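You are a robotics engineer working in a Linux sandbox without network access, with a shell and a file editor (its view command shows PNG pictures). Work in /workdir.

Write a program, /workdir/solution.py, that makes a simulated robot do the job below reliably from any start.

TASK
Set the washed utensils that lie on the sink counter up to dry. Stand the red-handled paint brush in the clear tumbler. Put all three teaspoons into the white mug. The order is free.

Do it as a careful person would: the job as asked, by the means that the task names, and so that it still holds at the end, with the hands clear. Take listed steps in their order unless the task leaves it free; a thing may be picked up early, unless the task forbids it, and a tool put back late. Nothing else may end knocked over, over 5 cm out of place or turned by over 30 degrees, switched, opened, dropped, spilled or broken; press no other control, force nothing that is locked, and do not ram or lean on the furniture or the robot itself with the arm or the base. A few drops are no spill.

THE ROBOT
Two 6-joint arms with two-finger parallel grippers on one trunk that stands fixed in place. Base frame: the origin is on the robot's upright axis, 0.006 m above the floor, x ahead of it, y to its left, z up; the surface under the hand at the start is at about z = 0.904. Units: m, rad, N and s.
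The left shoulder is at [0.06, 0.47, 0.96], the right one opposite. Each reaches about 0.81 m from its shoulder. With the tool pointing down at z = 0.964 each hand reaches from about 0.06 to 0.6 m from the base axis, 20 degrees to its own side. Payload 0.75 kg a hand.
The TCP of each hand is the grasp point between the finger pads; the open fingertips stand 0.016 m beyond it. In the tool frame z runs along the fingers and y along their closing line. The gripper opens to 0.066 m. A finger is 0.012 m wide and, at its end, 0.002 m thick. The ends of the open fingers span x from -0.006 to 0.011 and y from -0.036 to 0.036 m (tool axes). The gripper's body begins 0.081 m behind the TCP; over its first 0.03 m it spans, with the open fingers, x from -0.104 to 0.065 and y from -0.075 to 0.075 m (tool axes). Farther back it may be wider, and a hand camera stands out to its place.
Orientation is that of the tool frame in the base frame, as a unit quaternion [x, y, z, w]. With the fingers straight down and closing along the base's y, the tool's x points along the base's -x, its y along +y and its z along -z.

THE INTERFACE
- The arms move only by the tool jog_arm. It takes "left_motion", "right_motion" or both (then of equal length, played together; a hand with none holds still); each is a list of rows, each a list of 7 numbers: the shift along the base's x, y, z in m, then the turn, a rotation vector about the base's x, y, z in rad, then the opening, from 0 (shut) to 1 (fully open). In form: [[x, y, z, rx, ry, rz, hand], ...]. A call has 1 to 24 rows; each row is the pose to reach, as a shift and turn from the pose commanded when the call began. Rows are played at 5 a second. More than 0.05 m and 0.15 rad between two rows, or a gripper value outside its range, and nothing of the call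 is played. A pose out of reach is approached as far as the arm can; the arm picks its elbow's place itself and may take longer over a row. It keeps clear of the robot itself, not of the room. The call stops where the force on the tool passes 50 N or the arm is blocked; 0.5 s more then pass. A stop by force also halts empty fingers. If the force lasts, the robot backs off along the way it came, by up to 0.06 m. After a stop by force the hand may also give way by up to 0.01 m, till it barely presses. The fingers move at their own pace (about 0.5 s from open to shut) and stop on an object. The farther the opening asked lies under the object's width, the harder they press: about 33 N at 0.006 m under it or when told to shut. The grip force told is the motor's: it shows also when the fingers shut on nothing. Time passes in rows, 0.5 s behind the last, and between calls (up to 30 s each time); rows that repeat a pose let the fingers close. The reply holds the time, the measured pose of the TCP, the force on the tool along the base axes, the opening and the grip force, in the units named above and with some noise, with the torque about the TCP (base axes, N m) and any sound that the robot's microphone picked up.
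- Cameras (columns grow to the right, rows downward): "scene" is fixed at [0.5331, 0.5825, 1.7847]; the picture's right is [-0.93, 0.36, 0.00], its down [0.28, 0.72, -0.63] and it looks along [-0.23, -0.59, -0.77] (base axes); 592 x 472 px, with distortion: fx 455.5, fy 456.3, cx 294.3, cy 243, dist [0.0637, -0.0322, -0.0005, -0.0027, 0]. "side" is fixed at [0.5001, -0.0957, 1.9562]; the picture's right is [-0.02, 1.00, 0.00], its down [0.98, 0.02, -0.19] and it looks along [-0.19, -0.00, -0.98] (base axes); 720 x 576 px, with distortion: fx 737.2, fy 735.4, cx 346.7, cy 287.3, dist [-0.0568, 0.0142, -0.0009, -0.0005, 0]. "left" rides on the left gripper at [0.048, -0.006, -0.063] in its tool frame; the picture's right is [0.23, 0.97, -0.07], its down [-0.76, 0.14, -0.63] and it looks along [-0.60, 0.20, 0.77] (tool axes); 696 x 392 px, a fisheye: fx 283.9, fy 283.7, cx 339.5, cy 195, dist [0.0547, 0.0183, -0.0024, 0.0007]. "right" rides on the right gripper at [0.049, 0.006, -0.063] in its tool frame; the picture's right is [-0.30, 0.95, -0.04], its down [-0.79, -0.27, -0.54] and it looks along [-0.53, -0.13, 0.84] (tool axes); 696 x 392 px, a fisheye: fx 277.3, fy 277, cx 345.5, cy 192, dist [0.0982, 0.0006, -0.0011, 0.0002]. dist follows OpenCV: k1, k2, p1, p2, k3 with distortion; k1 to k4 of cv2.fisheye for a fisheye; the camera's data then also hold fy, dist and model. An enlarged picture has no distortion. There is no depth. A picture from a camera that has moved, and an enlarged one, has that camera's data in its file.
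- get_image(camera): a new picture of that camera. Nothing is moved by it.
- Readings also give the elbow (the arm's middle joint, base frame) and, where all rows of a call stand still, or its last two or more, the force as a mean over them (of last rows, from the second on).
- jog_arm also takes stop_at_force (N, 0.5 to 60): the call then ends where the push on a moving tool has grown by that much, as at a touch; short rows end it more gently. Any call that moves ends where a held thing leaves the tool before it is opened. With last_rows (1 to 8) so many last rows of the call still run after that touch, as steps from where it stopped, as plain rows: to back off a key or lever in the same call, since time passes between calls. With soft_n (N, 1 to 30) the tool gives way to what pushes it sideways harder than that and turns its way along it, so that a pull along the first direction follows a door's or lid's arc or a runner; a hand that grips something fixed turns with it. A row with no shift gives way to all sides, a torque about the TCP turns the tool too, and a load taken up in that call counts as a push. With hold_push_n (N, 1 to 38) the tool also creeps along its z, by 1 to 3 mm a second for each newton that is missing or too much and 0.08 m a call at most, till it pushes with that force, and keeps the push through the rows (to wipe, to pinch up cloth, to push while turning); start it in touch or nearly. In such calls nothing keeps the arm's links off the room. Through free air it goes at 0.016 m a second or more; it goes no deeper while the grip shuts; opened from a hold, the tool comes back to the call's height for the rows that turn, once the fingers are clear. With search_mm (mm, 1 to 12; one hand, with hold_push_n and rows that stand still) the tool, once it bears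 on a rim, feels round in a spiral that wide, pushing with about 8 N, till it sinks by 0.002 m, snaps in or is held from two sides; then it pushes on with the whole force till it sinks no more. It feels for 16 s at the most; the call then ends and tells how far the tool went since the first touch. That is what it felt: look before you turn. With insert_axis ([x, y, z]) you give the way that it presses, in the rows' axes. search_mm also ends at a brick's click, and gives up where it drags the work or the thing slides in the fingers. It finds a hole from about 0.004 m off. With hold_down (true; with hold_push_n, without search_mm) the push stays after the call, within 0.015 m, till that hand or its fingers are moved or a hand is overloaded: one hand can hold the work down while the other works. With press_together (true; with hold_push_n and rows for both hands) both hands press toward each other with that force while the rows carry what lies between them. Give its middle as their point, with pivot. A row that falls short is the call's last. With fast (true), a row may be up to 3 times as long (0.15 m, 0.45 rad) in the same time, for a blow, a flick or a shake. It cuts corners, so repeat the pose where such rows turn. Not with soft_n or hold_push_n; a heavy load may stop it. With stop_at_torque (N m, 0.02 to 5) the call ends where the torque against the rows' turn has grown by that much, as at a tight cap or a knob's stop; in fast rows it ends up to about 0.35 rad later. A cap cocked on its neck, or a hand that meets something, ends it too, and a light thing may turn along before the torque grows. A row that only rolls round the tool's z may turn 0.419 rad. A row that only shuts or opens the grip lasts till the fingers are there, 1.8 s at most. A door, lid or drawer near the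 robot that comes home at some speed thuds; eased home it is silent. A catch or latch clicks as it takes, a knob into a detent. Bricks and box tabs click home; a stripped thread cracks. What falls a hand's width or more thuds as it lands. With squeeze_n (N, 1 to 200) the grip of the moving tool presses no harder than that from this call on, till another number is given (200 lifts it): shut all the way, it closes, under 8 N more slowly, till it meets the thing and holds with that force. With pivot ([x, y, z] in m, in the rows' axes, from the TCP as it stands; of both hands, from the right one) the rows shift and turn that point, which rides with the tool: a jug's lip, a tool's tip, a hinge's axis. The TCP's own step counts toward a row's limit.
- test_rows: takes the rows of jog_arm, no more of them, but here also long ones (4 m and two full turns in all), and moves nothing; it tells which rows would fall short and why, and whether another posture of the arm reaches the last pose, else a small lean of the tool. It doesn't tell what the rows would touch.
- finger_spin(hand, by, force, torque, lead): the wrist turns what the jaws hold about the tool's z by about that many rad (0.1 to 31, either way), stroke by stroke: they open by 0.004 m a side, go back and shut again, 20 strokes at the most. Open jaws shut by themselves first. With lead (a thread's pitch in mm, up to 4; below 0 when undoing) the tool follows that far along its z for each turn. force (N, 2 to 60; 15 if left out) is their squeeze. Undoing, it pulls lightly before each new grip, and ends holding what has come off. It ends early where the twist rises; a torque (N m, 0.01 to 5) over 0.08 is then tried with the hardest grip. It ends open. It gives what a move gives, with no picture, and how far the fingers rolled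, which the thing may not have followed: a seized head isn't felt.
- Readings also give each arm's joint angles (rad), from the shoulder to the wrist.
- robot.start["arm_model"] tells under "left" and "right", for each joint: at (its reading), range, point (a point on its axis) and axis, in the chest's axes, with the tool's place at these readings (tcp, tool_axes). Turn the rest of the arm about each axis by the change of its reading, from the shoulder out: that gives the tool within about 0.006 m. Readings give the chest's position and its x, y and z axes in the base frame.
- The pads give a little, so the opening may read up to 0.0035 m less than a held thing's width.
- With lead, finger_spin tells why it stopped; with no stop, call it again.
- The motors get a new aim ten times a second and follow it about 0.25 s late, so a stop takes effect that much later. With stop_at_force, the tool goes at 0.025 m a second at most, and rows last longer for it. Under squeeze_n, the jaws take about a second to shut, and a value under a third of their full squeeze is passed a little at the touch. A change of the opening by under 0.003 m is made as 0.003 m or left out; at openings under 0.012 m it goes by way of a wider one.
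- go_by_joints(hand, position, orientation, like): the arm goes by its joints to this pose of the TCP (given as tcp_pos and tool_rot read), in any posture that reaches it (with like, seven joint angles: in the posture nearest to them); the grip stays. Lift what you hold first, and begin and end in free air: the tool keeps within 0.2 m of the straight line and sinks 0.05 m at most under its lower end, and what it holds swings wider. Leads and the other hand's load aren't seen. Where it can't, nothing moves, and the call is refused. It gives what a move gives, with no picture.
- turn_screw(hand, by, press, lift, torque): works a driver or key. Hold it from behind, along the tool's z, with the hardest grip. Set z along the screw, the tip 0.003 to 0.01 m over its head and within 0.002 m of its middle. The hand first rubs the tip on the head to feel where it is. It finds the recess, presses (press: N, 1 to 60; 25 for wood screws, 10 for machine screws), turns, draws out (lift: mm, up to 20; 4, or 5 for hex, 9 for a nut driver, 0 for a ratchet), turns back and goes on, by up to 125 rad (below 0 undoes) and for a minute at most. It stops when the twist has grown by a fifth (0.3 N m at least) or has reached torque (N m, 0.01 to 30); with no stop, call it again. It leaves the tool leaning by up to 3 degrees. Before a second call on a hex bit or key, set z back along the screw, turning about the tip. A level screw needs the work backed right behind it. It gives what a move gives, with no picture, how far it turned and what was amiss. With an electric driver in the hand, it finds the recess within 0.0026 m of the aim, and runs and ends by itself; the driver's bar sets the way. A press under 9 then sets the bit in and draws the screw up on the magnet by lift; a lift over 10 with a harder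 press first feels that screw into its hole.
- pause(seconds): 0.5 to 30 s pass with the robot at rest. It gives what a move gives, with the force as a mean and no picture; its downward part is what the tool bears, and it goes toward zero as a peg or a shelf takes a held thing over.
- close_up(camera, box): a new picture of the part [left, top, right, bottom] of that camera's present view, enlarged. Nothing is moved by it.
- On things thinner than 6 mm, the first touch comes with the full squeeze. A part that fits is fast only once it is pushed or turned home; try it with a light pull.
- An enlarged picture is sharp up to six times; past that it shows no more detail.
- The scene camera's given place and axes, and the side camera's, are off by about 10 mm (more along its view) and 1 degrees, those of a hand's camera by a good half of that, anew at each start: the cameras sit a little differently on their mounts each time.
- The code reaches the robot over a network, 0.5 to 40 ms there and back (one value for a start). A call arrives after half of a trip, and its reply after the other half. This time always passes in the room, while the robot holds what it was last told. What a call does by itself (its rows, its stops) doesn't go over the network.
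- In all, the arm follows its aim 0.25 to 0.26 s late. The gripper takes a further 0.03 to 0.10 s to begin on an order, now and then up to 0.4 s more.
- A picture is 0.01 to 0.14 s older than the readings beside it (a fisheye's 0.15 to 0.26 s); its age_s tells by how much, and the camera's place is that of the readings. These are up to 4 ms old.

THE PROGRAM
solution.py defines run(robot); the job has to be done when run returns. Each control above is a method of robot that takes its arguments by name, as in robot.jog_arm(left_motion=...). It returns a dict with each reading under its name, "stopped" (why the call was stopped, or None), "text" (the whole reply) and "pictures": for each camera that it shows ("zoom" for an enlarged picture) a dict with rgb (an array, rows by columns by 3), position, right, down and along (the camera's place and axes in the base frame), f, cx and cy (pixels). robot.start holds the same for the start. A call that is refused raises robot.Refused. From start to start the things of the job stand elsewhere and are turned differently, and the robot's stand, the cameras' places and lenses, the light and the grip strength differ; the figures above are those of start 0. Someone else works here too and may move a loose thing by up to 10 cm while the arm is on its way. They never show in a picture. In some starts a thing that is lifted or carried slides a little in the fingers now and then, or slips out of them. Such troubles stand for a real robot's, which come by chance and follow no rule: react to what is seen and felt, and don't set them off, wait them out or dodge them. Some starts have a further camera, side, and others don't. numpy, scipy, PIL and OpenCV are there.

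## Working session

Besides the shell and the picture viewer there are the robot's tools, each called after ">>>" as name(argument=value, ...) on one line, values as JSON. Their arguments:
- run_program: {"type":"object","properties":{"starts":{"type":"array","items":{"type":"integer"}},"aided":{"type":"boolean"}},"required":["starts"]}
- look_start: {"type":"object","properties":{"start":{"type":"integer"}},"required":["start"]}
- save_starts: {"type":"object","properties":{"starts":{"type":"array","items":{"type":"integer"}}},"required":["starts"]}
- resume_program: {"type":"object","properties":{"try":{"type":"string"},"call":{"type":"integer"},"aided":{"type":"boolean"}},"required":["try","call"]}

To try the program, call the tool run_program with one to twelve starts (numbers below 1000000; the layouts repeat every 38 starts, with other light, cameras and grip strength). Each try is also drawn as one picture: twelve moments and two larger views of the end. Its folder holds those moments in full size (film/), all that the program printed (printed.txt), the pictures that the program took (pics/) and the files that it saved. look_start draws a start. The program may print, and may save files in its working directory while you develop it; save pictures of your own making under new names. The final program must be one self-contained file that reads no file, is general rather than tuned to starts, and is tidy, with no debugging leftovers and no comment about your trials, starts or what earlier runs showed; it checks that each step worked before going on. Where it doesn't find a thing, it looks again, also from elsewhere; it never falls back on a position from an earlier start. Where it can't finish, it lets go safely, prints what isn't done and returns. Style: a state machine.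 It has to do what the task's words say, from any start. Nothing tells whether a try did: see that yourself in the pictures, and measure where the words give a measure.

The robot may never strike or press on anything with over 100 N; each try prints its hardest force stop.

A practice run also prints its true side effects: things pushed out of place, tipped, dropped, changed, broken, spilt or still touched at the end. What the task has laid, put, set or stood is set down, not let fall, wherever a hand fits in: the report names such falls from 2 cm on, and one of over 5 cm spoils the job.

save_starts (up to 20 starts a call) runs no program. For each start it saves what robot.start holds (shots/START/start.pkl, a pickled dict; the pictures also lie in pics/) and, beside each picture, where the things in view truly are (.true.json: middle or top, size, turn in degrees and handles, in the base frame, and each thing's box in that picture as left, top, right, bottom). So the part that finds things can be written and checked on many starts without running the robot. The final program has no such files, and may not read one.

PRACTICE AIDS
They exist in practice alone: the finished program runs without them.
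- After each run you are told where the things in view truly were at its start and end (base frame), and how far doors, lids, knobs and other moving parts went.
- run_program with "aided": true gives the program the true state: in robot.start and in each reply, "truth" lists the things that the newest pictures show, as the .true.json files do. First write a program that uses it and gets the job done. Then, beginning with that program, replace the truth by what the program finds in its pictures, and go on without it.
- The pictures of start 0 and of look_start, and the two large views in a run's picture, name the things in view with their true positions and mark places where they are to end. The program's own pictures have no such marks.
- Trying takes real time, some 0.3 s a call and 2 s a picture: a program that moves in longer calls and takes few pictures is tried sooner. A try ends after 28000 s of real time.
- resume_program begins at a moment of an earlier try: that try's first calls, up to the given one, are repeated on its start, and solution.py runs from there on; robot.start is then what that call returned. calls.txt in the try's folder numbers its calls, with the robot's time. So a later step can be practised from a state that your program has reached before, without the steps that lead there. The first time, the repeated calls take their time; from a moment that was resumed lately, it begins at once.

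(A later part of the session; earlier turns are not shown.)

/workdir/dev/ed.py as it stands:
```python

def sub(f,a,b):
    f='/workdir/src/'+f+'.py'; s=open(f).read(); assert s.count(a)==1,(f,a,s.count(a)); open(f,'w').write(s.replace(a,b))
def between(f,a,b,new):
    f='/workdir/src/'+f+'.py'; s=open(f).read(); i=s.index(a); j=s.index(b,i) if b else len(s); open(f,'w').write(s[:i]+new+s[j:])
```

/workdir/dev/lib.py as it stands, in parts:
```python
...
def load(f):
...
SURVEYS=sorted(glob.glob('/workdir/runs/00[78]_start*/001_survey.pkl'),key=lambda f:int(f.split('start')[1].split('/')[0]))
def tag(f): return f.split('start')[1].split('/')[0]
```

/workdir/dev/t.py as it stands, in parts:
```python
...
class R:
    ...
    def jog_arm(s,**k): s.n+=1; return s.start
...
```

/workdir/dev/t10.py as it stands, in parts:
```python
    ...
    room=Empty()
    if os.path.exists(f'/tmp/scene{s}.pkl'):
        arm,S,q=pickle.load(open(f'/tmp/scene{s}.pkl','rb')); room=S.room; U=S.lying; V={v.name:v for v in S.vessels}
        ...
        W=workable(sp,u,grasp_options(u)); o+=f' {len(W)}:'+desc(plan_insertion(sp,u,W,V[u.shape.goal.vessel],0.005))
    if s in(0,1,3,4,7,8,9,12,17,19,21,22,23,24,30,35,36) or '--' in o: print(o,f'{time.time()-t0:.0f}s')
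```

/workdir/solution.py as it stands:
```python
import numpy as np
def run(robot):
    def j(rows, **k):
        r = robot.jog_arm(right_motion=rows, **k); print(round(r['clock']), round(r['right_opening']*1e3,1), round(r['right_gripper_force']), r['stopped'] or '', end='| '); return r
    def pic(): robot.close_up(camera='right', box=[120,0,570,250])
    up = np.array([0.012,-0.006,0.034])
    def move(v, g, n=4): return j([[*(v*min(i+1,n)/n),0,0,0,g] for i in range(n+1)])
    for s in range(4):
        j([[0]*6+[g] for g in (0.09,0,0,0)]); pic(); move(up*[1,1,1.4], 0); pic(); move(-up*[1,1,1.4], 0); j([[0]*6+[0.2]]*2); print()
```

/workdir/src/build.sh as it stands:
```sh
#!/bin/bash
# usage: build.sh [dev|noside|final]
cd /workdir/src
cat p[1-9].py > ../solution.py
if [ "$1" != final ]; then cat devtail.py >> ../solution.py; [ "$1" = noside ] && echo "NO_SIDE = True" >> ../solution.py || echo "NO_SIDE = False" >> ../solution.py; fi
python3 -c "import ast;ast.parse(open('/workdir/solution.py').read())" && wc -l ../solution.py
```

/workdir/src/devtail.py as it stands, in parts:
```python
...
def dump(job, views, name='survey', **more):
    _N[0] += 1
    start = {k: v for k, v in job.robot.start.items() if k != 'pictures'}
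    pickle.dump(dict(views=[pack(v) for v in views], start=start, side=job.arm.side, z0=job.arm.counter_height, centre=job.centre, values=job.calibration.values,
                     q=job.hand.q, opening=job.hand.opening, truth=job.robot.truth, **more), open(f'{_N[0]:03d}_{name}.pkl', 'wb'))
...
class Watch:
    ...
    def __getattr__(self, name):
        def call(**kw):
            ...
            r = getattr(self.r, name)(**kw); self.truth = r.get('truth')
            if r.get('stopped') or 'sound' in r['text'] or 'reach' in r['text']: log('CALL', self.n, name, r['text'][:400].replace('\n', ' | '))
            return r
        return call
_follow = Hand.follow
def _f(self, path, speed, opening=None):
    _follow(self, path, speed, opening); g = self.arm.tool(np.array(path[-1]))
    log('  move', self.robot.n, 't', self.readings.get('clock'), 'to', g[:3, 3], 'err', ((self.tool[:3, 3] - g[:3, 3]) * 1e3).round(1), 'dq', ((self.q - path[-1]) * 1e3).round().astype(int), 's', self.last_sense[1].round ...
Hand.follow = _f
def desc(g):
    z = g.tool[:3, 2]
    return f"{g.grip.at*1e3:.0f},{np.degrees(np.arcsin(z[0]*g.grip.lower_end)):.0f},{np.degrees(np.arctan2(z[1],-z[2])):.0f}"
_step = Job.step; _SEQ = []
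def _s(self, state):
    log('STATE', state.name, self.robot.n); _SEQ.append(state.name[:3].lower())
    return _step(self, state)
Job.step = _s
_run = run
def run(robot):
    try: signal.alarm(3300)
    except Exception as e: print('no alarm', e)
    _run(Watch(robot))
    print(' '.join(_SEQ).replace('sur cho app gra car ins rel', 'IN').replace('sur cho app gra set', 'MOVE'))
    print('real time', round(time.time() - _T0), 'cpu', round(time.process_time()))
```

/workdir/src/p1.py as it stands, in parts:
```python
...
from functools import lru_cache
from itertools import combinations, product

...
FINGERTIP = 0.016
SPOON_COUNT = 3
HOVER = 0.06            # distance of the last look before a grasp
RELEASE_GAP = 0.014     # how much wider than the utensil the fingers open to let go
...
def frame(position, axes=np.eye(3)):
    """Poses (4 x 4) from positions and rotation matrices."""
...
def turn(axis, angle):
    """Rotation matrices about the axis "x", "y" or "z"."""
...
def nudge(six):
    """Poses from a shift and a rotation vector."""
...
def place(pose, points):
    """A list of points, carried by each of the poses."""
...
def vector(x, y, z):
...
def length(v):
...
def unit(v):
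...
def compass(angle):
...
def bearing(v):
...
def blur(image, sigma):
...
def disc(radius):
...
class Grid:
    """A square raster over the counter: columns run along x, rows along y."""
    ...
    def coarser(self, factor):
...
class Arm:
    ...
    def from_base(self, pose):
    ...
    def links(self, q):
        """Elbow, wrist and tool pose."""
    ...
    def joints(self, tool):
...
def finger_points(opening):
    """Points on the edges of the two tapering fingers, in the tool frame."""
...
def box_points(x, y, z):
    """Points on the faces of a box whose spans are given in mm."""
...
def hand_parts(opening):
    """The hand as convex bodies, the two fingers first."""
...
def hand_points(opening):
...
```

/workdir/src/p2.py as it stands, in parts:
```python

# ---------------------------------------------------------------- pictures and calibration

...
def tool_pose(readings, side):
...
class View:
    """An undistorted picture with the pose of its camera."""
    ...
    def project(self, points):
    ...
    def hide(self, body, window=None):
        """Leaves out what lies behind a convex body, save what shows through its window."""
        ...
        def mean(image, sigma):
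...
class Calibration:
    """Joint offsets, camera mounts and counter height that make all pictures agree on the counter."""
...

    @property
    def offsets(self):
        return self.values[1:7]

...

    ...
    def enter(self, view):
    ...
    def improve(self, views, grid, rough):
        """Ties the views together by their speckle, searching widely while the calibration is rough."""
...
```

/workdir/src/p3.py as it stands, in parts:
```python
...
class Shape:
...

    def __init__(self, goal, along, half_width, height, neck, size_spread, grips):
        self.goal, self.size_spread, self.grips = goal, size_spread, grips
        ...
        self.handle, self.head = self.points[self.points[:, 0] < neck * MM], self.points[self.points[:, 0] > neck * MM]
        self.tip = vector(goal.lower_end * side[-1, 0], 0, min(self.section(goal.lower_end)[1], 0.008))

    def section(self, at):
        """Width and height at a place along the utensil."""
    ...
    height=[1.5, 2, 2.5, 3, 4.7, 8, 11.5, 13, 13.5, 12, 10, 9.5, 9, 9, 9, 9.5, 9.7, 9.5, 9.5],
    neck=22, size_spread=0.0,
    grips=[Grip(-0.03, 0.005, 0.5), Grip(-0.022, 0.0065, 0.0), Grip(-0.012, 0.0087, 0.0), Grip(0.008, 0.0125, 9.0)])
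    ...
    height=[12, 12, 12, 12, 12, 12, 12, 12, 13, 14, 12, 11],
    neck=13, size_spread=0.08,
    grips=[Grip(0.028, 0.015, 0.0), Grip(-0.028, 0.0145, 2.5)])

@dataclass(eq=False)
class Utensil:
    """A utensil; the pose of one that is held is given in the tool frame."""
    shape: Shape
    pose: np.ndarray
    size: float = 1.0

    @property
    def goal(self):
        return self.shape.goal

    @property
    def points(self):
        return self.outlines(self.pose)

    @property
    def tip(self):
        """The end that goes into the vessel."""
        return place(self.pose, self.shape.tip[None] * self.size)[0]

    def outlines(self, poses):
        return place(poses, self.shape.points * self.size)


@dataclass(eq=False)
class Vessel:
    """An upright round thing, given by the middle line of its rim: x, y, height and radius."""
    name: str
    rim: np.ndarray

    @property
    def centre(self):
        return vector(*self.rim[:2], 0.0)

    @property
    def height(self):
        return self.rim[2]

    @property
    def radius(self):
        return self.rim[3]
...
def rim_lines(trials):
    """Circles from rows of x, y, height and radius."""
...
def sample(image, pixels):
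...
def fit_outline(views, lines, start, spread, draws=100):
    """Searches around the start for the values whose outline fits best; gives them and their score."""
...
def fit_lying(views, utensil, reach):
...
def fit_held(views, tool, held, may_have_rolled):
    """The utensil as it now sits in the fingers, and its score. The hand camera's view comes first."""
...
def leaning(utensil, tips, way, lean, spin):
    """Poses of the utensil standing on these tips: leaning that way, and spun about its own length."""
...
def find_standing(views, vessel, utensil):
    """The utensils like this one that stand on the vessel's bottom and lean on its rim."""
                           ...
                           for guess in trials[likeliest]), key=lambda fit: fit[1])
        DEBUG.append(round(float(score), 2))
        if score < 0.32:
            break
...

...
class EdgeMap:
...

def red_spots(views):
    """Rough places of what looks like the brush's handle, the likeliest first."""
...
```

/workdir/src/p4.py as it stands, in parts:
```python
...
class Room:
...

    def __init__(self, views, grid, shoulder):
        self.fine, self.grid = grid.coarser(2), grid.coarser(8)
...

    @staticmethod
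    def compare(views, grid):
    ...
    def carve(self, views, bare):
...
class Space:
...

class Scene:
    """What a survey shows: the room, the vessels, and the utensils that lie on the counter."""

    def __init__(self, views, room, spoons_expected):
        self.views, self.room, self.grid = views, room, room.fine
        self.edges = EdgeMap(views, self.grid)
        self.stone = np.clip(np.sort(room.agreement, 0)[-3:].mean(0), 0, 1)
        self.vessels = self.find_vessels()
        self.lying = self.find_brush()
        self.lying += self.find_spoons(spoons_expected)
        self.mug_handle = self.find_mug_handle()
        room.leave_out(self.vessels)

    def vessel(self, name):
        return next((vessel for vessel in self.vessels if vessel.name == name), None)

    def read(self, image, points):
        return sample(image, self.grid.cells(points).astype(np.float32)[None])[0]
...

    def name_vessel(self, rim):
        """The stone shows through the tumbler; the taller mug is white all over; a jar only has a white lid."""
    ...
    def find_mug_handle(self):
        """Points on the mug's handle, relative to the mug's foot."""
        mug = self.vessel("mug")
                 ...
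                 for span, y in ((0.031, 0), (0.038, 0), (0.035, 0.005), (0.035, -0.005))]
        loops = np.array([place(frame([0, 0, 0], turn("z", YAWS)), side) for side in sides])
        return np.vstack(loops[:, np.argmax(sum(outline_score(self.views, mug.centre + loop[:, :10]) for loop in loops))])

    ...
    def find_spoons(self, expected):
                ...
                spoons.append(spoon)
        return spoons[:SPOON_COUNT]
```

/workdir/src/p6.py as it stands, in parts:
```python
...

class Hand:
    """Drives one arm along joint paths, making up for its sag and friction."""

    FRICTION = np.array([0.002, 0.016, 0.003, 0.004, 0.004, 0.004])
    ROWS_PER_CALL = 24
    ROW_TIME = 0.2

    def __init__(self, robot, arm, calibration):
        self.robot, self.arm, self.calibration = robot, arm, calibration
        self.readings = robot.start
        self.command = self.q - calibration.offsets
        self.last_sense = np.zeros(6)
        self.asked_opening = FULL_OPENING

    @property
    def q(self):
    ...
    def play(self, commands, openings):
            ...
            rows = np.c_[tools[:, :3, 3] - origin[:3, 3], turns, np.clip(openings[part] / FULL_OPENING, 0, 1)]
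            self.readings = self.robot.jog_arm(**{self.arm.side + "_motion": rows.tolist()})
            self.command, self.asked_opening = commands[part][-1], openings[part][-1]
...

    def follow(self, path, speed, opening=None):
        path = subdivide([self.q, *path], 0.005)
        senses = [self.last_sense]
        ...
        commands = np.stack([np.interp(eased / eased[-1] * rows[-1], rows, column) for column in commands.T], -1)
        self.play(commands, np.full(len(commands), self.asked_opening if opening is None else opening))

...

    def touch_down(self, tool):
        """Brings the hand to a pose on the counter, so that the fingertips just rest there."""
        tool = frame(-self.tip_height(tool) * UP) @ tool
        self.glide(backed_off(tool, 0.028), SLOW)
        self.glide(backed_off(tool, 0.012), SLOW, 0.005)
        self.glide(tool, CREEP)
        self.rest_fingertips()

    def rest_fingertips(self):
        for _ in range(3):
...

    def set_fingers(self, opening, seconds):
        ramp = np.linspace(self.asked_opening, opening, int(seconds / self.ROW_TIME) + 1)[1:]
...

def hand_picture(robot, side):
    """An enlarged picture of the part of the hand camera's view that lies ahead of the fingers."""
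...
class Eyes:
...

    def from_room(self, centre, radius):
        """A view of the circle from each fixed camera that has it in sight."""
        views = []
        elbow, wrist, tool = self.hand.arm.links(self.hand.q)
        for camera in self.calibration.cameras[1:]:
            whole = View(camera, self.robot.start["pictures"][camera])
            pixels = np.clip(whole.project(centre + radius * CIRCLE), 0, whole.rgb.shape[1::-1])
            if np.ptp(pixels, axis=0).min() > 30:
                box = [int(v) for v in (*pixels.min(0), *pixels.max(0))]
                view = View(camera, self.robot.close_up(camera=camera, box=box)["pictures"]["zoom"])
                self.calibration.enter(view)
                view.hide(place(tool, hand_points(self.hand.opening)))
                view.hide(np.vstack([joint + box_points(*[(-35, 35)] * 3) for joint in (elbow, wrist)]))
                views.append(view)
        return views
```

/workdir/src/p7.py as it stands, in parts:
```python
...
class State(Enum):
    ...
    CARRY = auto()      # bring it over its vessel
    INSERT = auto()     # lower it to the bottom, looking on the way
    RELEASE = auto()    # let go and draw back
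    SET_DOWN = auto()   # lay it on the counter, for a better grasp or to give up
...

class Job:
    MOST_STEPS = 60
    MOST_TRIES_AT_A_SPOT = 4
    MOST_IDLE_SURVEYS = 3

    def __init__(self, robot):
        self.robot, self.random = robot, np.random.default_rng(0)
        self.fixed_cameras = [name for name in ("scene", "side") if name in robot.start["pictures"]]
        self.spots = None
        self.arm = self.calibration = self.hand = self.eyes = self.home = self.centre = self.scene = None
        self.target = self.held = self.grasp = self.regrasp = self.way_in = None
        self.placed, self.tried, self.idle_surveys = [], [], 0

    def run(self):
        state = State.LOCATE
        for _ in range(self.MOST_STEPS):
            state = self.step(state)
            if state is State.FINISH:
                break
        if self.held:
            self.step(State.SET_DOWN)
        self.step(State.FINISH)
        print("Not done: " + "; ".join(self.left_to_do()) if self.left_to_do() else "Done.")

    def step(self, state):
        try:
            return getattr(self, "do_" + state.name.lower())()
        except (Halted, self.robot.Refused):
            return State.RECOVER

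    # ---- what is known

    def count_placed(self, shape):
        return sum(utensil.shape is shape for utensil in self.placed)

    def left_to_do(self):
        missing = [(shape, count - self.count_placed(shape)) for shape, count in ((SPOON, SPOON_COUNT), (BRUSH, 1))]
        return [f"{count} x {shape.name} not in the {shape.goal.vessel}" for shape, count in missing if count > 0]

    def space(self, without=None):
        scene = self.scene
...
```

```bash
cd /workdir/dev && python3 - <<'E'
from ed import *
sub('p1','SPOON_COUNT = 3\n','')
sub('p3',"        DEBUG.append(round(float(score), 2))\n","")
sub('p3','''def red_spots''','''def rim_shift(views, vessel):
    """How far the vessel stands from its supposed place; None if the views show that it isn't there."""
    shifts, in_sight = [], False
    for view in views:
        if sample(view.clear, view.project(rim_lines(vessel.rim))[None]).mean() > 0.6:
            rim, score = fit_outline([view], rim_lines, vessel.rim, [0.004, 0.004, 0, 0.001], 50)
            in_sight = True
            log('   rim', vessel.name, view.camera, f'{score:.2f}', ((rim - vessel.rim)[:2] * 1e3).round())
            if score > 0.45:
                shifts.append((rim - vessel.rim)[:3])
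    if shifts:
        return np.median(shifts, 0)
    return None if in_sight else np.zeros(3)


def red_spots''')

# ---- p4
between('p4','    def __init__(self, views, grid, shoulder):','    @staticmethod','''    def __init__(self, views, grid, shoulder, idle_arm, earlier=None):
        self.fine, self.grid = grid.coarser(2), grid.coarser(8)
        self.agreement = self.compare(views, grid)
        bare = np.array([blur(image, 2) > 0.55 for image in self.agreement])
        labels, _ = ndimage.label(cv2.morphologyEx((bare.sum(0) >= 2).astype(np.uint8), cv2.MORPH_OPEN, disc(4)))
        self.bare = (labels > 0) & (np.bincount(labels.ravel())[labels] * self.fine.cell**2 > 0.01)
        self.heights = self.carve(views, bare & self.bare)
        if earlier:
            self.bare, self.depth = self.bare | earlier.bare, earlier.depth
            self.heights = np.minimum(self.heights, earlier.heights)
        else:
            self.depth, along = self.counter_axes(shoulder)
            self.heights[self.sink_end(views, along) & (self.heights > 0.1)] = 0.1
            self.heights[self.depth < 0.02] = 0.0
        self.heights[cKDTree(idle_arm * [1, 1, 0]).query(self.grid.points())[0] < 0.03] = self.TALLEST
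        inner = cv2.erode(cv2.dilate(self.bare[::4, ::4].astype(np.uint8), disc(6)), disc(12))
        self.outside = ndimage.distance_transform_edt(inner == 0) * self.grid.cell
        self.leave_out([])

''')
between('p4','class Scene:','    def vessel(self','''class Scene:
    """What a survey shows: the room, the vessels, and the utensils on the counter and in the vessels."""

    def __init__(self, views, room, known_vessels, spoons_expected):
        self.views, self.room, self.grid = views, room, room.fine
        self.edges = EdgeMap(views, self.grid)
        self.stone = np.clip(np.sort(room.agreement, 0)[-3:].mean(0), 0, 1)
        self.vessels = self.find_vessels()
        self.recognise(known_vessels)
        self.lying = self.find_brush()
        self.lying += self.find_spoons(spoons_expected)
        self.standing = [utensil for shape in (SPOON, BRUSH) if self.vessel(shape.goal.vessel)
                         for utensil in find_standing(views, self.vessel(shape.goal.vessel), Utensil(shape, np.eye(4)))]
        self.mug_handle = self.find_mug_handle()
        room.leave_out(self.vessels)

''')
sub('p4','''    def name_vessel''','''    def recognise(self, known):
        """Vessels keep their names when they are moved, and their places when they aren't seen."""
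        unseen, unnamed = list(known), list(self.vessels)
        for old, new in sorted(product(known, self.vessels), key=lambda pair: length(pair[0].centre - pair[1].centre)):
            if old in unseen and new in unnamed and length(old.centre - new.centre) < 0.14:
                new.name = old.name
                unseen.remove(old)
                unnamed.remove(new)
        self.vessels += unseen

    def name_vessel''')
sub('p4','''"""Points on the mug's handle, relative to the mug's foot."""''','''"""Points on the mug's handle."""''')
sub('p4','''place(frame([0, 0, 0], turn("z", YAWS)), side)''','''place(frame(mug.centre, turn("z", YAWS)), side)''')
sub('p4','''mug.centre + loop[:, :10]''','''loop[:, :10]''')
sub('p4','''        return spoons[:SPOON_COUNT]''','''        log('   spoons', [(round(float(r), 2), round(float(self.room.off_counter(s.pose[None, :3, 3])[0]), 2)) for r, s in rated if s in spoons], max([round(float(r), 2) for r, s in rated if all(length(s.pose[:3, 3] - o.pose[:3, 3]) > 0.04 for o in spoons)], default=0))
        return spoons[:SPOONS_IN_MUG.count]''')

# ---- p5
between('p5','@dataclass(eq=False)\nclass Grasp',None,'''@dataclass(eq=False)
class Grasp:
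    tool: np.ndarray    # in the utensil's frame
    width: float
    cost: float

    @property
    def opening(self):
        return min(self.width + 0.02, FULL_OPENING)


def backed_off(tool, distance):
    return tool @ frame([0, 0, -distance])


def withdrawn(tool):
    """Where the hand goes after letting go at a vessel."""
    return frame(0.02 * UP) @ backed_off(tool, 0.06)


def grasp_options(utensil, for_vessel):
    """Grasps across the utensil with the fingertips down on the counter.

    For the vessel the hand should lean toward the end that goes in, with that end in the camera's sight.
    """
    options, lower_end = [], utensil.goal.lower_end
    for grip, pitch, roll, flip in product(utensil.shape.grips, np.radians(range(-40, 41, 10)),
                                           np.radians(range(-42, 43, 7)), (0, np.pi)):
        at, top, width = utensil.size * np.array([grip.at, grip.top, utensil.shape.section(grip.at)[0]])
        axes = turn("x", roll) @ turn("y", -pitch * lower_end) @ turn("z", flip) @ turn("y", np.pi)
        unseen = axes[0, 0] * lower_end < 0
        if for_vessel and (unseen or pitch < -0.2 or abs(roll) > 0.4):
            continue
        tool = frame([at, 0, max(top - width / 4, top / 2)], axes) @ frame([-0.003, 0, 0])
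        tool = backed_off(tool, place(tool, np.vstack(finger_points(width)))[:, 2].min() / axes[2, 2])
        bite = FINGERTIP - place(np.linalg.inv(tool), vector(at, [-width / 2, width / 2], top))[:, 2].max()
        if bite > 0.0005:
            fitness = grip.cost + ((pitch - 0.3) / 0.4) ** 2 if for_vessel else (pitch / 0.6) ** 2 + 0.5 * unseen
            options.append(Grasp(tool, width, fitness + (roll / 0.25) ** 2 + 0.008 / bite))
    return options


def crowding(gap):
    """The cost of having little room."""
    return (np.maximum(0.014 - gap, 0) / 0.005) ** 2


def workable(space, utensil, grasps):
    """The grasps that the arm can reach without touching anything else."""
    kept = []
    for grasp in grasps:
        q = space.arm.joints(np.array([backed_off(utensil.pose @ grasp.tool, d) for d in (0, HOVER / 2, HOVER)]))
        if space.arm.slack(q).min() > 0:
            gap = space.clearance(q, grasp.opening).min()
            if gap > 0.002:
                kept.append(replace(grasp, cost=grasp.cost + crowding(gap)))
    return kept


def stances(utensil, vessel, rise):
    """Ways into the vessel: the utensil's poses from over the rim down to the bottom, and their costs."""
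    options = product(YAWS[::2], np.radians([0, 20, -20, 40, -40, 65, -65, 90, -90]), (0, 0.2, 0.4), utensil.goal.stances)
    way, spin, swing, lean, offset, cost = np.transpose([(*angles, *stance) for *angles, stance in options])[..., None]
    above = np.linspace(1, 0, 5)
    heights = np.linspace(vessel.height + 0.02, utensil.goal.floor + rise, len(above))
    tips = vessel.centre + heights[:, None] * UP - (offset * (1 - 0.5 * above))[..., None] * compass(way)
    return leaning(utensil, tips, way, lean - swing * above, spin), (cost + (spin / 0.7) ** 2 + swing)[:, 0]


def plan_insertion(space, utensil, grasps, vessel, rise):
    """The best pair of a grasp and a way into the vessel, as (cost, grasp, tool poses); None if there is none."""
    arm, (poses, stance_costs), pairs = space.arm, stances(utensil, vessel, rise), []
    for grasp in grasps:
        ways = np.flatnonzero(arm.slack(arm.joints(poses[:, -1] @ grasp.tool)) > 0)
        q = arm.joints(poses[ways] @ grasp.tool)
        slack = arm.slack(q).min(1)
        costs = grasp.cost + stance_costs[ways] + 0.2 * q[:, -1, 3] ** 2 + 5 * np.maximum(0.15 - slack, 0)
        smooth = np.abs(np.diff(q, axis=1)).max((1, 2)) < 0.3
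        pairs += [(costs[i], grasp, q[i]) for i in np.flatnonzero((slack > 0) & smooth)]
    best, least = None, np.inf
    for cost, grasp, q in sorted(pairs, key=lambda pair: pair[0])[:4000]:
        if cost >= least:
            break
        for postures in (q[-1:], q):
            gap = space.clearance(postures, grasp.width + RELEASE_GAP, entered=vessel).min()
            if gap < 0.002 or cost + crowding(gap) >= least:
                break
        else:
            least = cost + crowding(gap)
            best = least, grasp, arm.tool(q)
    return best


def laying_tool(held, width):
    """The tool's pose over the spot where it lays the utensil down, as level as the hand's lean allows."""
    tool = np.linalg.inv(held.pose)
    axis = np.cross(tool[:3, 2], -UP)
    excess = np.arccos(np.clip(-tool[2, 2], -1, 1)) - 0.6
    if excess > 0:
        tool = nudge([0, 0, 0, *excess * unit(axis)]) @ tool
    underside = place(held.pose, held.shape.supports * held.size)
    return frame(-place(tool, np.vstack([underside, *finger_points(width)]))[:, 2].min() * UP) @ tool


def set_down_options(space, held, width, regrasp, here):
    """Tool poses that lay the held utensil on bare counter; first those from where the regrasp is possible."""
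    room, arm, tool = space.room, space.arm, laying_tool(held, width)
    spots = room.fine.points()[::10, ::10][cv2.erode(room.bare.astype(np.uint8), disc(4))[::10, ::10] > 0]
    poses = frame(spots[:, None], turn("z", YAWS[::3])).reshape(-1, 4, 4)
    q = arm.joints(poses[:, None] @ [frame(0.008 * UP) @ tool, backed_off(tool, HOVER)])
    poses, q = poses[arm.slack(q).min(1) > 0.03], q[arm.slack(q).min(1) > 0.03]
    gaps = space.distance(held.outlines(poses)[:, ::4]).min(1)
    costs = (np.abs(length(poses[:, :3, 3] - arm.shoulder) - 0.48) + 3 * room.off_counter(poses[:, :3, 3])
             + 0.05 * length(q[:, 0] - here) + 5 * np.maximum(0.035 - gaps, 0))
    order = [i for i in np.argsort(costs) if gaps[i] > 0.015]
    for wanted_gap in (0.025, 0.012) if regrasp else ():
        again = arm.joints(poses[:, None] @ [frame(0.01 * UP) @ regrasp.tool, backed_off(regrasp.tool, HOVER)])
        reachable = arm.slack(again).min(1) > 0.12
        for i in [i for i in order if reachable[i]][:800]:
            if space.clearance(again[i], regrasp.opening).min() > wanted_gap:
                if space.clearance(q[i], width + RELEASE_GAP).min() > 0.012:
                    yield poses[i] @ tool
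    for i in order[:2000]:
        if space.clearance(q[i], width + RELEASE_GAP).min() > 0.012:
            yield poses[i] @ tool
''')
sub('p3','neck, size_spread, grips):','neck, supports, size_spread, grips):')
sub('p3','''        self.tip = vector(''','''        self.supports = MM * vector(supports, 0, 0)
        self.tip = vector(''')
sub('p3','neck=22, size','neck=22, supports=[-68, 42, 50], size')
sub('p3','neck=13, size','neck=13, supports=[-95, 45, 100], size')

# ---- p6
between('p6','class Hand:','    @property\n    def q','''class Hand:
    """Drives one arm along joint paths, making up for its sag and friction."""

    FRICTION = np.array([0.002, 0.016, 0.003, 0.004, 0.004, 0.004])
    ROWS_PER_CALL = 24
    ROW_TIME = 0.2
    FIRST_SQUEEZE, HOLDING_SQUEEZE = 7, 20

    def __init__(self, robot, readings, arm, calibration):
        self.robot, self.readings, self.arm, self.calibration = robot, readings, arm, calibration
        self.command = self.q - calibration.offsets
        self.last_sense, self.last_path = np.zeros(6), self.q[None]
        self.asked_opening, self.squeeze = FULL_OPENING, self.HOLDING_SQUEEZE

''')
sub('p6','''self.robot.jog_arm(**{''','''self.robot.jog_arm(squeeze_n=self.squeeze, **{''')
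sub('p6','''    def follow(self, path, speed, opening=None):
        path = subdivide''','''    def follow(self, path, speed):
        self.last_path = path = subdivide''')
sub('p6','self.asked_opening if opening is None else opening))','''self.asked_opening))

    def retrace(self):
        """Goes back a little along the path on which it was stopped."""
        here = np.argmin(length(self.last_path - self.q))
        self.follow(self.last_path[here::-1][:30], SLOW)''')
between('p6','    def touch_down','    def rest_fingertips','''    def touch_down(self, tool):
        """Brings the hand gently to a pose on the counter."""
        self.glide(backed_off(tool, 0.028), SLOW)
        self.glide(backed_off(tool, 0.012), SLOW, 0.005)
        self.glide(tool, CREEP)

''')
between('p6','    def set_fingers','def hand_picture','''    def set_fingers(self, opening, steps=1):
        openings = np.linspace(self.opening, opening, steps + 1)[1:]
        self.play(np.tile(self.command, (steps + 1, 1)), np.r_[openings, opening])

    def pinch(self, width):
        """Shuts the fingers with their tips on the counter: gently at first, then firmly."""
        self.rest_fingertips()
        self.set_fingers(width + 0.007, 2)
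        self.rest_fingertips()
        for squeeze in (self.FIRST_SQUEEZE, self.HOLDING_SQUEEZE):
            self.squeeze = squeeze
            self.set_fingers(0.0)


''')
between('p6','    def from_room',None,'''    def from_room(self, centre, radius):
        """A view of the centre's surroundings from each fixed camera that has them in sight."""
        views = []
        elbow, wrist, tool = self.hand.arm.links(self.hand.q)
        around = centre + np.vstack([radius * CIRCLE, 0.12 * UP, -0.12 * UP])
        for camera in self.calibration.cameras[1:]:
            whole = View(camera, self.robot.start["pictures"][camera])
            pixels = np.clip(whole.project(around), 0, whole.rgb.shape[1::-1])
            if np.ptp(pixels, axis=0).min() > 30:
                box = [int(v) for v in (*pixels.min(0), *pixels.max(0))]
                view = View(camera, self.robot.close_up(camera=camera, box=box)["pictures"]["zoom"])
                self.calibration.enter(view)
                for part in hand_parts(self.hand.opening):
                    view.hide(place(tool, part))
                view.hide(np.vstack([joint + box_points(*[(-35, 35)] * 3) for joint in (elbow, wrist)]))
                views.append(view)
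        return views

    def from_all(self, centre, radius=0.15):
        return [self.from_hand()] + self.from_room(centre, radius)
''')
sub('p1','from itertools import combinations, product','from itertools import combinations, islice, product')
between('p7','class Job:',None,'''class Job:
    MOST_STEPS = 70
    MOST_TRIES_AT_A_SPOT = 4
    MOST_IDLE_SURVEYS = 3
    MOST_AIMS = 5

    def __init__(self, robot):
        self.robot, self.random = robot, np.random.default_rng(0)
        self.fixed_cameras = [name for name in ("scene", "side") if name in robot.start["pictures"]]
        self.arm = self.idle_arm = self.calibration = self.hand = self.eyes = self.home = None
        self.spots = self.centre = self.scene = None
        self.target = self.held = self.grasp = self.regrasp = self.way_in = None
        self.released, self.standing = dict.fromkeys(GOALS, 0), dict.fromkeys(GOALS, 0)
        self.missed_at, self.idle_surveys, self.aims, self.set_downs = [], 0, 0, 0

    def run(self):
        state = State.LOCATE
        for _ in range(self.MOST_STEPS):
            state = self.step(state)
            if state is State.FINISH:
                break
        for state in (State.RECOVER, State.SET_DOWN) * 2:
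            if self.held:
                self.step(state)
        self.step(State.FINISH)
        print("Not done: " + "; ".join(self.left_to_do()) if self.left_to_do() else "Done.")

    def step(self, state):
        try:
            return getattr(self, "do_" + state.name.lower())()
        except (Halted, self.robot.Refused):
            return State.RECOVER

    # ---- what is known

    def left_to_do(self):
        return [f"{goal.count - count} x {goal.utensil} not in the {goal.vessel}"
                for goal, count in self.standing.items() if count < goal.count]

    def take_stock(self):
        """Spoons in the mug hide each other, so those count too that were let go in it and lie nowhere else."""
        for goal in GOALS:
            seen, lying = (sum(u.goal is goal for u in group) for group in (self.scene.standing, self.scene.lying))
            self.released[goal] = min(max(self.released[goal], seen), goal.count - lying)
            self.standing[goal] = self.released[goal] if seen else 0

    def space(self, without=None):
        scene = self.scene
        points = [utensil.points for utensil in scene.lying + scene.standing if utensil is not without]
        return Space(self.arm, scene.room, scene.vessels, points + [scene.mug_handle])

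    def insertion(self, utensil, grasps):
        """Spoons that are already in the mug take up room at its bottom."""
        rise = 0.003 + 0.006 * self.released[utensil.goal]
        return plan_insertion(self.space(utensil), utensil, grasps, self.scene.vessel(utensil.goal.vessel), rise)

    def plans_for(self, utensil):
        """Plans as (cost, utensil, grasp, regrasp): straight into the vessel, or by way of a better place."""
        misses = sum(length(utensil.pose[:3, 3] - spot) < 0.02 for spot in self.missed_at)
        options = grasp_options(utensil, True)
        ideal = self.insertion(utensil, options) if misses < self.MOST_TRIES_AT_A_SPOT else None
        if not ideal:
            return
        for_vessel, for_moving = (
            [replace(grasp, cost=grasp.cost + misses * self.random.uniform(4, 6))
             for grasp in workable(self.space(utensil), utensil, grasps)]
            for grasps in (options, grasp_options(utensil, False)))
        direct = self.insertion(utensil, for_vessel)
        if direct:
            yield direct[0], utensil, direct[1], None
        if for_moving:
            move = min(for_moving, key=lambda grasp: grasp.cost)
            yield ideal[0] + move.cost + 3 + 4 * self.set_downs, utensil, move, ideal[1]

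    def check_held(self, views):
        """Updates the held utensil's place in the fingers, or finds it gone."""
        hand = self.hand
        seen, score = fit_held(views, hand.tool, self.held, hand.opening < 0.75 * self.grasp.width)
        log('held', dump(self, views, 'held', held=(seen.goal.utensil, seen.pose, seen.size, self.held.pose), rims=[v.rim for v in self.scene.vessels]), f'{score:.2f} open {hand.opening*1e3:.1f} tip', ((seen.tip - self.held.tip) * 1e3).round(), f'roll {np.degrees(np.arcsin(seen.pose[1, 2])):.0f}')
        if score > (0.4 if hand.opening > 0.001 else 0.55):
            self.held = seen
        elif hand.opening <= 0.001:
            self.released[self.held.goal] += self.over_vessel()
            self.held = None
        return self.held is not None

    def held_tip(self):
        return place(self.hand.tool, self.held.tip[None])[0]

    def over_vessel(self):
        vessel = self.scene.vessel(self.held.goal.vessel)
        return int(length((self.held_tip() - vessel.centre)[:2]) < vessel.radius)

    def travel(self, space, goal):
        path = find_route(space, self.hand.q, goal, self.hand.opening, self.held)
        if path is None: log('NOROUTE', dump(self, [], 'noroute', pack=(space, goal, self.held)))
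        if path is not None:
            self.hand.follow(path, CARRYING if self.held else FAST)
        return path is not None

    # ---- the states

    def do_locate(self):
        start, sides = self.robot.start, ["left", "right"]
        if self.spots is None:
            self.spots = red_spots([View(name, start["pictures"][name]) for name in self.fixed_cameras]
                                   + [View(side, hand_picture(self.robot, side)) for side in sides])
            self.spots += [vector(0.45, start[side + "_tcp_pos"][1] / 2, 0) for side in sides]
        if not self.spots or self.scene and not self.travel(self.space(), self.home):
            return State.FINISH
        self.centre, self.scene = self.spots.pop(0), None
        self.arm, idle = (Arm(start, side) for side in sorted(sides, key=lambda s: length(self.centre - start[s + "_tcp_pos"])))
        elbow, wrist, tool = idle.links(idle.joints(idle.from_base(tool_pose(start, idle.side))))
        self.idle_arm = np.vstack([np.linspace(elbow, wrist, 15), place(tool, hand_points(FULL_OPENING))])
        self.calibration = Calibration(start, self.arm, self.fixed_cameras)
        self.hand = Hand(self.robot, self.hand.readings if self.hand else start, self.arm, self.calibration)
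        self.eyes, self.home = Eyes(self.robot, self.hand), self.hand.q
        return State.SURVEY

    def do_survey(self):
        earlier = self.scene
        if not self.held and self.hand.asked_opening < FULL_OPENING:
            self.hand.set_fingers(FULL_OPENING)
        views = self.eyes.from_room(self.centre, 0.33 if earlier else 0.42) + [self.eyes.from_hand()]
        taken, space = [self.hand.q], earlier and self.space()
        for count in (7,) if earlier else (0, 5, 5):
            looks = choose_looks(space, views[-1], taken, count, self.random, self.hand.opening, self.held) if count else []
            for q in looks:
                if self.travel(space, q):
                    views.append(self.eyes.from_hand())
                    taken.append(self.hand.q)
            if count and not earlier:
                self.centre = space.room.targets().mean(0)
            grid = Grid(self.centre, 0.5, 1.25 * MM)
            self.calibration.improve(views, grid, not earlier)
            space = Space(self.arm, Room(views, grid, self.arm.shoulder, self.idle_arm, earlier and earlier.room), [])
        known = earlier.vessels if earlier and (self.held or all(earlier.vessel(goal.vessel) for goal in GOALS)) else []
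        self.scene = Scene(views, space.room, known, SPOONS_IN_MUG.count - self.released[SPOONS_IN_MUG] - bool(self.held))
        self.take_stock()
        log('survey', dump(self, views, lines=[u.points for u in self.scene.lying + self.scene.standing], rims=[v.rim for v in self.scene.vessels]), [(u.goal.utensil, u.pose[:2, 3]) for u in self.scene.lying], [u.goal.utensil for u in self.scene.standing], [(v.name, v.rim[:2]) for v in self.scene.vessels])
        if not earlier and not self.scene.lying and not self.scene.vessels:
            return State.LOCATE
        return State.CARRY if self.held else State.CHOOSE

    def do_choose(self):
        for goal in GOALS:
            plans = [plan for utensil in self.scene.lying if utensil.goal is goal and self.scene.vessel(goal.vessel)
                     for plan in self.plans_for(utensil)]
            if plans:
                log('plans', [(round(float(p[0]), 1), desc(p[2]), p[3] and desc(p[3])) for p in sorted(plans, key=lambda plan: plan[0])[:3]])
                _, self.target, self.grasp, self.regrasp = min(plans, key=lambda plan: plan[0])
                self.missed_at.append(self.target.pose[:3, 3])
                return State.APPROACH
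        if self.scene.lying: log('NOPLAN', dump(self, [], 'noplan', pack=light(self.scene)))
        self.idle_surveys += 1
        return State.SURVEY if self.left_to_do() and self.idle_surveys <= self.MOST_IDLE_SURVEYS else State.FINISH

    def do_approach(self):
        hover = backed_off(self.target.pose @ self.grasp.tool, HOVER)
        self.hand.set_fingers(self.grasp.opening)
        if not self.travel(self.space(), self.arm.joints(hover)):
            return State.SURVEY
        views = self.eyes.from_all(self.target.pose[:3, 3], 0.25)
        seen, score = fit_lying(views[:1], self.target, 0.006)
        log('hover', dump(self, views, 'hover', lying=(seen.goal.utensil, seen.pose, seen.size), rims=[v.rim for v in self.scene.vessels]), f'{score:.2f}', ((seen.pose - self.target.pose)[:2, 3] * 1e3).round(1))
        if score < 0.45 or any(rim_shift(views, vessel) is None for vessel in self.scene.vessels):
            return State.SURVEY
        self.target.pose = seen.pose
        return State.GRASP

    def do_grasp(self):
        hand, tool = self.hand, self.target.pose @ self.grasp.tool
        hand.touch_down(frame(-hand.tip_height(tool) * UP) @ tool)
        hand.pinch(self.grasp.width)
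        log('shut', round(hand.opening * 1e3, 1), hand.readings[self.arm.side + '_gripper_force'], f'tip {hand.tip_height(hand.tool)*1e3:.1f} off', ((np.linalg.inv(tool) @ hand.tool)[:3, 3] * 1e3).round(1))
        self.scene.lying.remove(self.target)
        self.held, self.aims = replace(self.target, pose=np.linalg.inv(self.grasp.tool)), 0
        hand.glide(backed_off(tool, 0.035), SLOW)
        if not self.check_held(self.eyes.from_all(hand.tool[:3, 3])):
            return State.RECOVER
        self.missed_at.pop()
        return State.SET_DOWN if self.regrasp else State.CARRY

    def do_carry(self):
        self.aims += 1
        plan = self.insertion(self.held, [Grasp(np.linalg.inv(self.held.pose), self.grasp.width, 0.0)])
        log('carry', plan and (round(float(plan[0]), 1), (plan[2][-1] @ self.held.pose)[:3, 0]))
        if not plan or self.aims > self.MOST_AIMS or not self.travel(self.space(), self.arm.joints(plan[2][0])):
            return State.SET_DOWN
        self.way_in = plan[2]
        return State.AIM

    def do_aim(self):
        vessel, tip = self.scene.vessel(self.held.goal.vessel), self.held.tip
        views = self.eyes.from_all(vessel.rim[:3] + 0.05 * UP)
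        if not self.check_held(views):
            return State.RECOVER
        shift = rim_shift(views, vessel)
        if shift is None:
            return State.SURVEY
        if length(self.held.tip - tip) > 0.006:
            return State.CARRY
        self.way_in = frame(shift) @ self.way_in
        return State.INSERT

    def do_insert(self):
        hand, vessel = self.hand, self.scene.vessel(self.held.goal.vessel)
        for tool, speed in zip(self.way_in[[1, 3, 4]], (SLOW, SLOW, CREEP)):
            hand.glide(tool, speed)
        views = self.eyes.from_all(vessel.rim[:3])
        log('bottom', dump(self, views, 'bottom', rim=vessel.rim, held=(self.held.goal.utensil, self.held.pose, self.held.size)), hand.opening, ((hand.tool - self.way_in[-1])[:3, 3] * 1e3).round())
        if rim_shift(views, vessel) is None or hand.tool[2, 3] > self.way_in[-1, 2, 3] + 0.02:
            return State.RECOVER
        return State.RELEASE

    def do_release(self):
        self.released[self.held.goal] += 1
        self.held, self.set_downs = None, 0
        self.hand.set_fingers(self.grasp.width + RELEASE_GAP, 4)
        self.hand.glide(withdrawn(self.hand.tool), SLOW)
        return State.SURVEY

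    def do_set_down(self):
        hand, space = self.hand, self.space()
        options = islice(set_down_options(space, self.held, self.grasp.width, self.regrasp, hand.q), 0, 60, 12)
        for tool in chain(options, [self.target.pose @ laying_tool(self.held, self.grasp.width)]):
            if self.travel(space, self.arm.joints(backed_off(tool, 0.035))):
                break
        else:
            return State.SURVEY
        spot = tool @ np.linalg.inv(laying_tool(self.held, self.grasp.width))
        if not self.check_held(self.eyes.from_all(hand.tool[:3, 3])):
            return State.RECOVER
        hand.touch_down(frame(max(-place(tool @ self.held.pose, self.held.shape.supports)[:, 2].min() - 0.003, 0) * UP) @ tool)
        laid, self.held = replace(self.held, pose=spot), None
        self.set_downs += 1
        hand.set_fingers(self.grasp.width + RELEASE_GAP, 3)
        hand.glide(backed_off(hand.tool, HOVER), SLOW)
        seen, score = fit_lying([self.eyes.from_hand()], laid, 0.008)
        log('laid', f'{score:.2f}', ((seen.pose - laid.pose)[:2, 3] * 1e3).round(1))
        if score < 0.55:
            return State.SURVEY
        self.scene.lying.append(seen)
        return State.CHOOSE

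    def do_recover(self):
        hand = self.hand
        if self.held and self.over_vessel():
            rise = self.scene.vessel(self.held.goal.vessel).height + 0.03 - self.held_tip()[2]
            hand.glide(frame(max(rise, 0.01) * UP) @ hand.tool, SLOW)
        elif hand.tip_height(hand.tool) < 0.05:
            hand.glide(backed_off(hand.tool, 0.04), SLOW)
        else:
            hand.retrace()
        if self.held:
            self.check_held(self.eyes.from_all(hand.tool[:3, 3]))
        return State.SURVEY

    def do_finish(self):
        if self.scene:
            self.travel(self.space(), self.home)
        return State.FINISH


def run(robot):
    Job(robot).run()
''')
sub('p7','''    INSERT = auto()     # lower it to the bottom, looking on the way
''','''    AIM = auto()        # see how it sits in the fingers, and that the vessel is still there
    INSERT = auto()     # lower it to the bottom
''')
sub('p1','import combinations, islice','import chain, combinations, islice')
sub('devtail','def _f(self, path, speed, opening=None):\n    _follow(self, path, speed, opening)','def _f(self, path, speed):\n    _follow(self, path, speed)')
between('devtail','def desc','_step =','''def desc(g):
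    z = g.tool[:3, 2]
    return f"{(g.tool @ [0.003, 0, 0.011, 1])[0]*1e3:.0f}/{np.degrees(np.arcsin(z[0])):.0f}/{np.degrees(np.arctan2(z[1],-z[2])):.0f}"
def plain(x):
    if isinstance(x, Shape): return 'SHAPE:' + next(k for k, v in globals().items() if v is x)
    if isinstance(x, (list, tuple)): return type(x)(plain(v) for v in x)
    if isinstance(x, (Space, Arm, Room, Grid, Vessel, Utensil, Scene, Grasp)):
        return {'CLASS': type(x).__name__, **{k: plain(v) for k, v in vars(x).items() if k not in ('views', 'edges', 'agreement')}}
    return x
light = lambda x: x
''')
sub('devtail',"    _N[0] += 1\n","    _N[0] += 1\n    if 'pack' in more: more['pack'] = plain(more['pack'])\n")
sub('devtail',"log('CALL', self.n, name, r['text'][:400].replace('\\n', ' | '))","log('CALL', self.n, name, r.get('stopped'), [l for l in r['text'].split('\\n') if 'sound' in l or 'reach' in l])")
sub('devtail',".replace('sur cho app gra car ins rel', 'IN').replace('sur cho app gra set', 'MOVE')",".replace('cho app gra car aim ins rel sur', 'IN').replace('cho app gra set', 'MOVE')")
E
cat >> lib.py <<'E'
def log(*a): pass
def revive(x):
    if isinstance(x,str) and x.startswith('SHAPE:'): return globals()[x[6:]]
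    if isinstance(x,(list,tuple)): return type(x)(revive(v) for v in x)
    if isinstance(x,dict) and 'CLASS' in x:
        c=globals()[x['CLASS']]; o=c.__new__(c); o.__dict__.update({k:revive(v) for k,v in x.items() if k!='CLASS'}); return o
    return x
def desc(g):
    z = g.tool[:3, 2]
    return f"{(g.tool @ [0.003, 0, 0.011, 1])[0]*1e3:.0f}/{np.degrees(np.arcsin(z[0])):.0f}/{np.degrees(np.arctan2(z[1],-z[2])):.0f}"
def dump(*a,**k): pass
light=lambda x:x
FAR=np.array([[5.,5,0]])
E
cat > t8.py <<'E'
from lib import *
for f in SURVEYS:
    d=load(f); views=d['views']
    R=Room(views,d['grid'],d['arm'].shoulder,FAR); S=Scene(views,R,[],3)
    print(tag(f),len(S.lying),len(S.standing),end=' | ')
    S.views=S.edges=None; R.agreement=None; pickle.dump((d['arm'],S,d['q']),open(f'/tmp/scene{tag(f)}.pkl','wb'))
E
cat > t11.py <<'E'
from lib import *
class R: start={'pictures':{}}
for s in sys.argv[1:]:
    j=Job(R); j.arm,j.scene,q=pickle.load(open(f'/tmp/scene{s}.pkl','rb')); o=s; t0=time.time()
    for u in j.scene.lying: u.shape=SPOON if u.goal.count==3 else BRUSH
    for it in range(10):
        if j.do_choose() is not State.APPROACH: break
        u,g=j.target,j.grasp; o+=f' | {u.goal.utensil[0]}({desc(g)})'; j.missed_at.pop()
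        def go(T,op,held):
            global q,o
            q1=j.arm.joints(T); p=find_route(j.space(),q,q1,op,held); q=q1
            if p is None: o+=' NOROUTE'
        go(backed_off(u.pose@g.tool,HOVER),g.opening,None)
        j.scene.lying.remove(u); held=replace(u,pose=np.linalg.inv(g.tool)); q=j.arm.joints(backed_off(u.pose@g.tool,0.035))
        if j.regrasp:
            T=next(set_down_options(j.space(),held,g.width,j.regrasp,q),None)
            if T is None: o+=' NOSPOT'; break
            go(backed_off(T,0.035),g.width,held); u.pose=T@np.linalg.inv(laying_tool(held,g.width)); j.scene.lying.append(u); o+=f' move'; j.set_downs+=1
        else:
            c,_,P=j.insertion(held,[g]); go(P[0],g.width,held); o+=f' in {c:.1f}'; j.set_downs=0; j.released[u.goal]+=1
            q=j.arm.joints(withdrawn(P[-1])); ve=j.scene.vessel(u.goal.vessel); w=bearing(-u.goal.lower_end*(P[-1]@held.pose)[:3,0])
            if j.arm.slack(q)<0: o+=f' W{j.arm.slack(q):.2f}'
            j.scene.standing.append(replace(u,pose=leaning(u,ve.centre+u.goal.floor*UP-0.028*compass(w),w,0.62,0)))
    print(o,'LEFT',len(j.scene.lying),f'{time.time()-t0:.0f}s',flush=True)
E
export OMP_NUM_THREADS=1; python3 t8.py; echo; (timeout 450 python3 t11.py 1 3 7 8 12 16 > /tmp/o1 2>&1 & timeout 450 python3 t11.py 19 21 22 23 26 36 > /tmp/o2 2>&1; wait); cat /tmp/o1 /tmp/o2
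```

```text
1 4 0 | 3 4 0 | 7 4 0 | 8 4 0 | 12 4 0 | 16 4 0 | 19 4 0 | 21 4 0 | 22 4 0 | 23 4 0 | 26 4 0 | 36 4 0 | 
1 | t(6/-20/7) move | t(-30/10/0) in 3.8 | t(6/-30/7) move | t(-23/20/0) in 3.0 | t(-13/20/-42) move | t(-22/10/0) in 2.5 | p(30/-10/-7) in 1.3 LEFT 0 16s
3 | t(-23/30/0) in 2.6 | t(-30/10/0) in 3.1 | t(-30/-0/0) in 3.4 | p(29/-20/0) in 0.6 LEFT 0 25s
7 | t(-23/20/0) in 3.1 | t(-22/10/7) in 3.8 | t(6/-30/7) move | t(-22/10/0) in 2.1 | p(-28/0/-35) move | p(27/-20/0) in 0.6 LEFT 0 15s
8 | t(-30/-0/0) in 5.8 | t(-22/10/7) in 4.0 | t(9/10/-21) move | t(-12/30/0) in 1.8 | p(29/-20/0) in 1.0 LEFT 0 25s
12 | t(8/-0/0) move | t(-12/30/0) in 2.5 | t(-12/20/0) in 2.5 | t(8/-0/-14) move | t(-12/30/0) in 1.8 | p(29/-10/0) in 1.2 LEFT 0 43s
16 | t(-23/20/0) in 3.3 | t(-22/10/0) in 2.9 | t(-23/20/-7) in 3.0 | p(27/-20/0) in 0.6 LEFT 0 16s
19 | t(7/-10/0) move | t(-23/20/0) in 3.2 | t(6/-20/7) move | t(-23/20/0) in 2.1 | t(8/-0/-14) move | t(-22/10/0) in 2.0 | p(29/-20/0) in 0.6 LEFT 0 35s
21 | t(-23/30/0) in 3.3 | t(7/-10/0) move | t(-23/20/0) in 2.1 | t(-22/-0/-21) in 6.8 | p(28/-20/0) in 0.8 LEFT 0 30s
22 | t(-12/30/0) in 2.5 | t(-31/10/-7) in 4.8 | t(6/-30/7) move | t(-12/30/0) in 1.8 | p(29/-10/0) in 0.7 LEFT 0 28s
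23 | t(7/-10/0) move | t(-12/30/0) in 2.5 | t(6/-20/7) move | t(-23/20/0) in 2.1 | t(-22/-0/21) NOROUTE in 7.5 | p(28/-10/0) in 1.5 LEFT 0 42s
26 | t(-23/20/7) in 4.4 | t(-30/-0/7) in 4.9 | t(9/10/-14) move | t(-23/20/0) in 2.0 | p(28/-20/0) in 0.6 LEFT 0 22s
36 | t(-23/30/0) in 2.5 | t(-12/20/0) in 2.6 | t(-22/-0/0) in 4.4 | p(29/0/7) in 1.9 LEFT 0 27s
```

```bash
cd /workdir/dev && python3 - <<'E'
from ed import *
between('p7','        spot = tool @ np.linalg.inv(laying_tool','        laid, self.held','''        spot, tip = tool @ np.linalg.inv(laying_tool(self.held, self.grasp.width)), self.held.tip
        if not self.check_held(self.eyes.from_all(hand.tool[:3, 3])):
            return State.RECOVER
        if length(self.held.tip - tip) > 0.01:
            return State.SET_DOWN
        hand.touch_down(spot @ laying_tool(self.held, self.grasp.width))
''')
sub('p7','move.cost + 3 + 4 * self.set_downs','move.cost + 1.5 + 4 * self.set_downs')
E
../src/build.sh dev
```

```text
1590 ../solution.py
```

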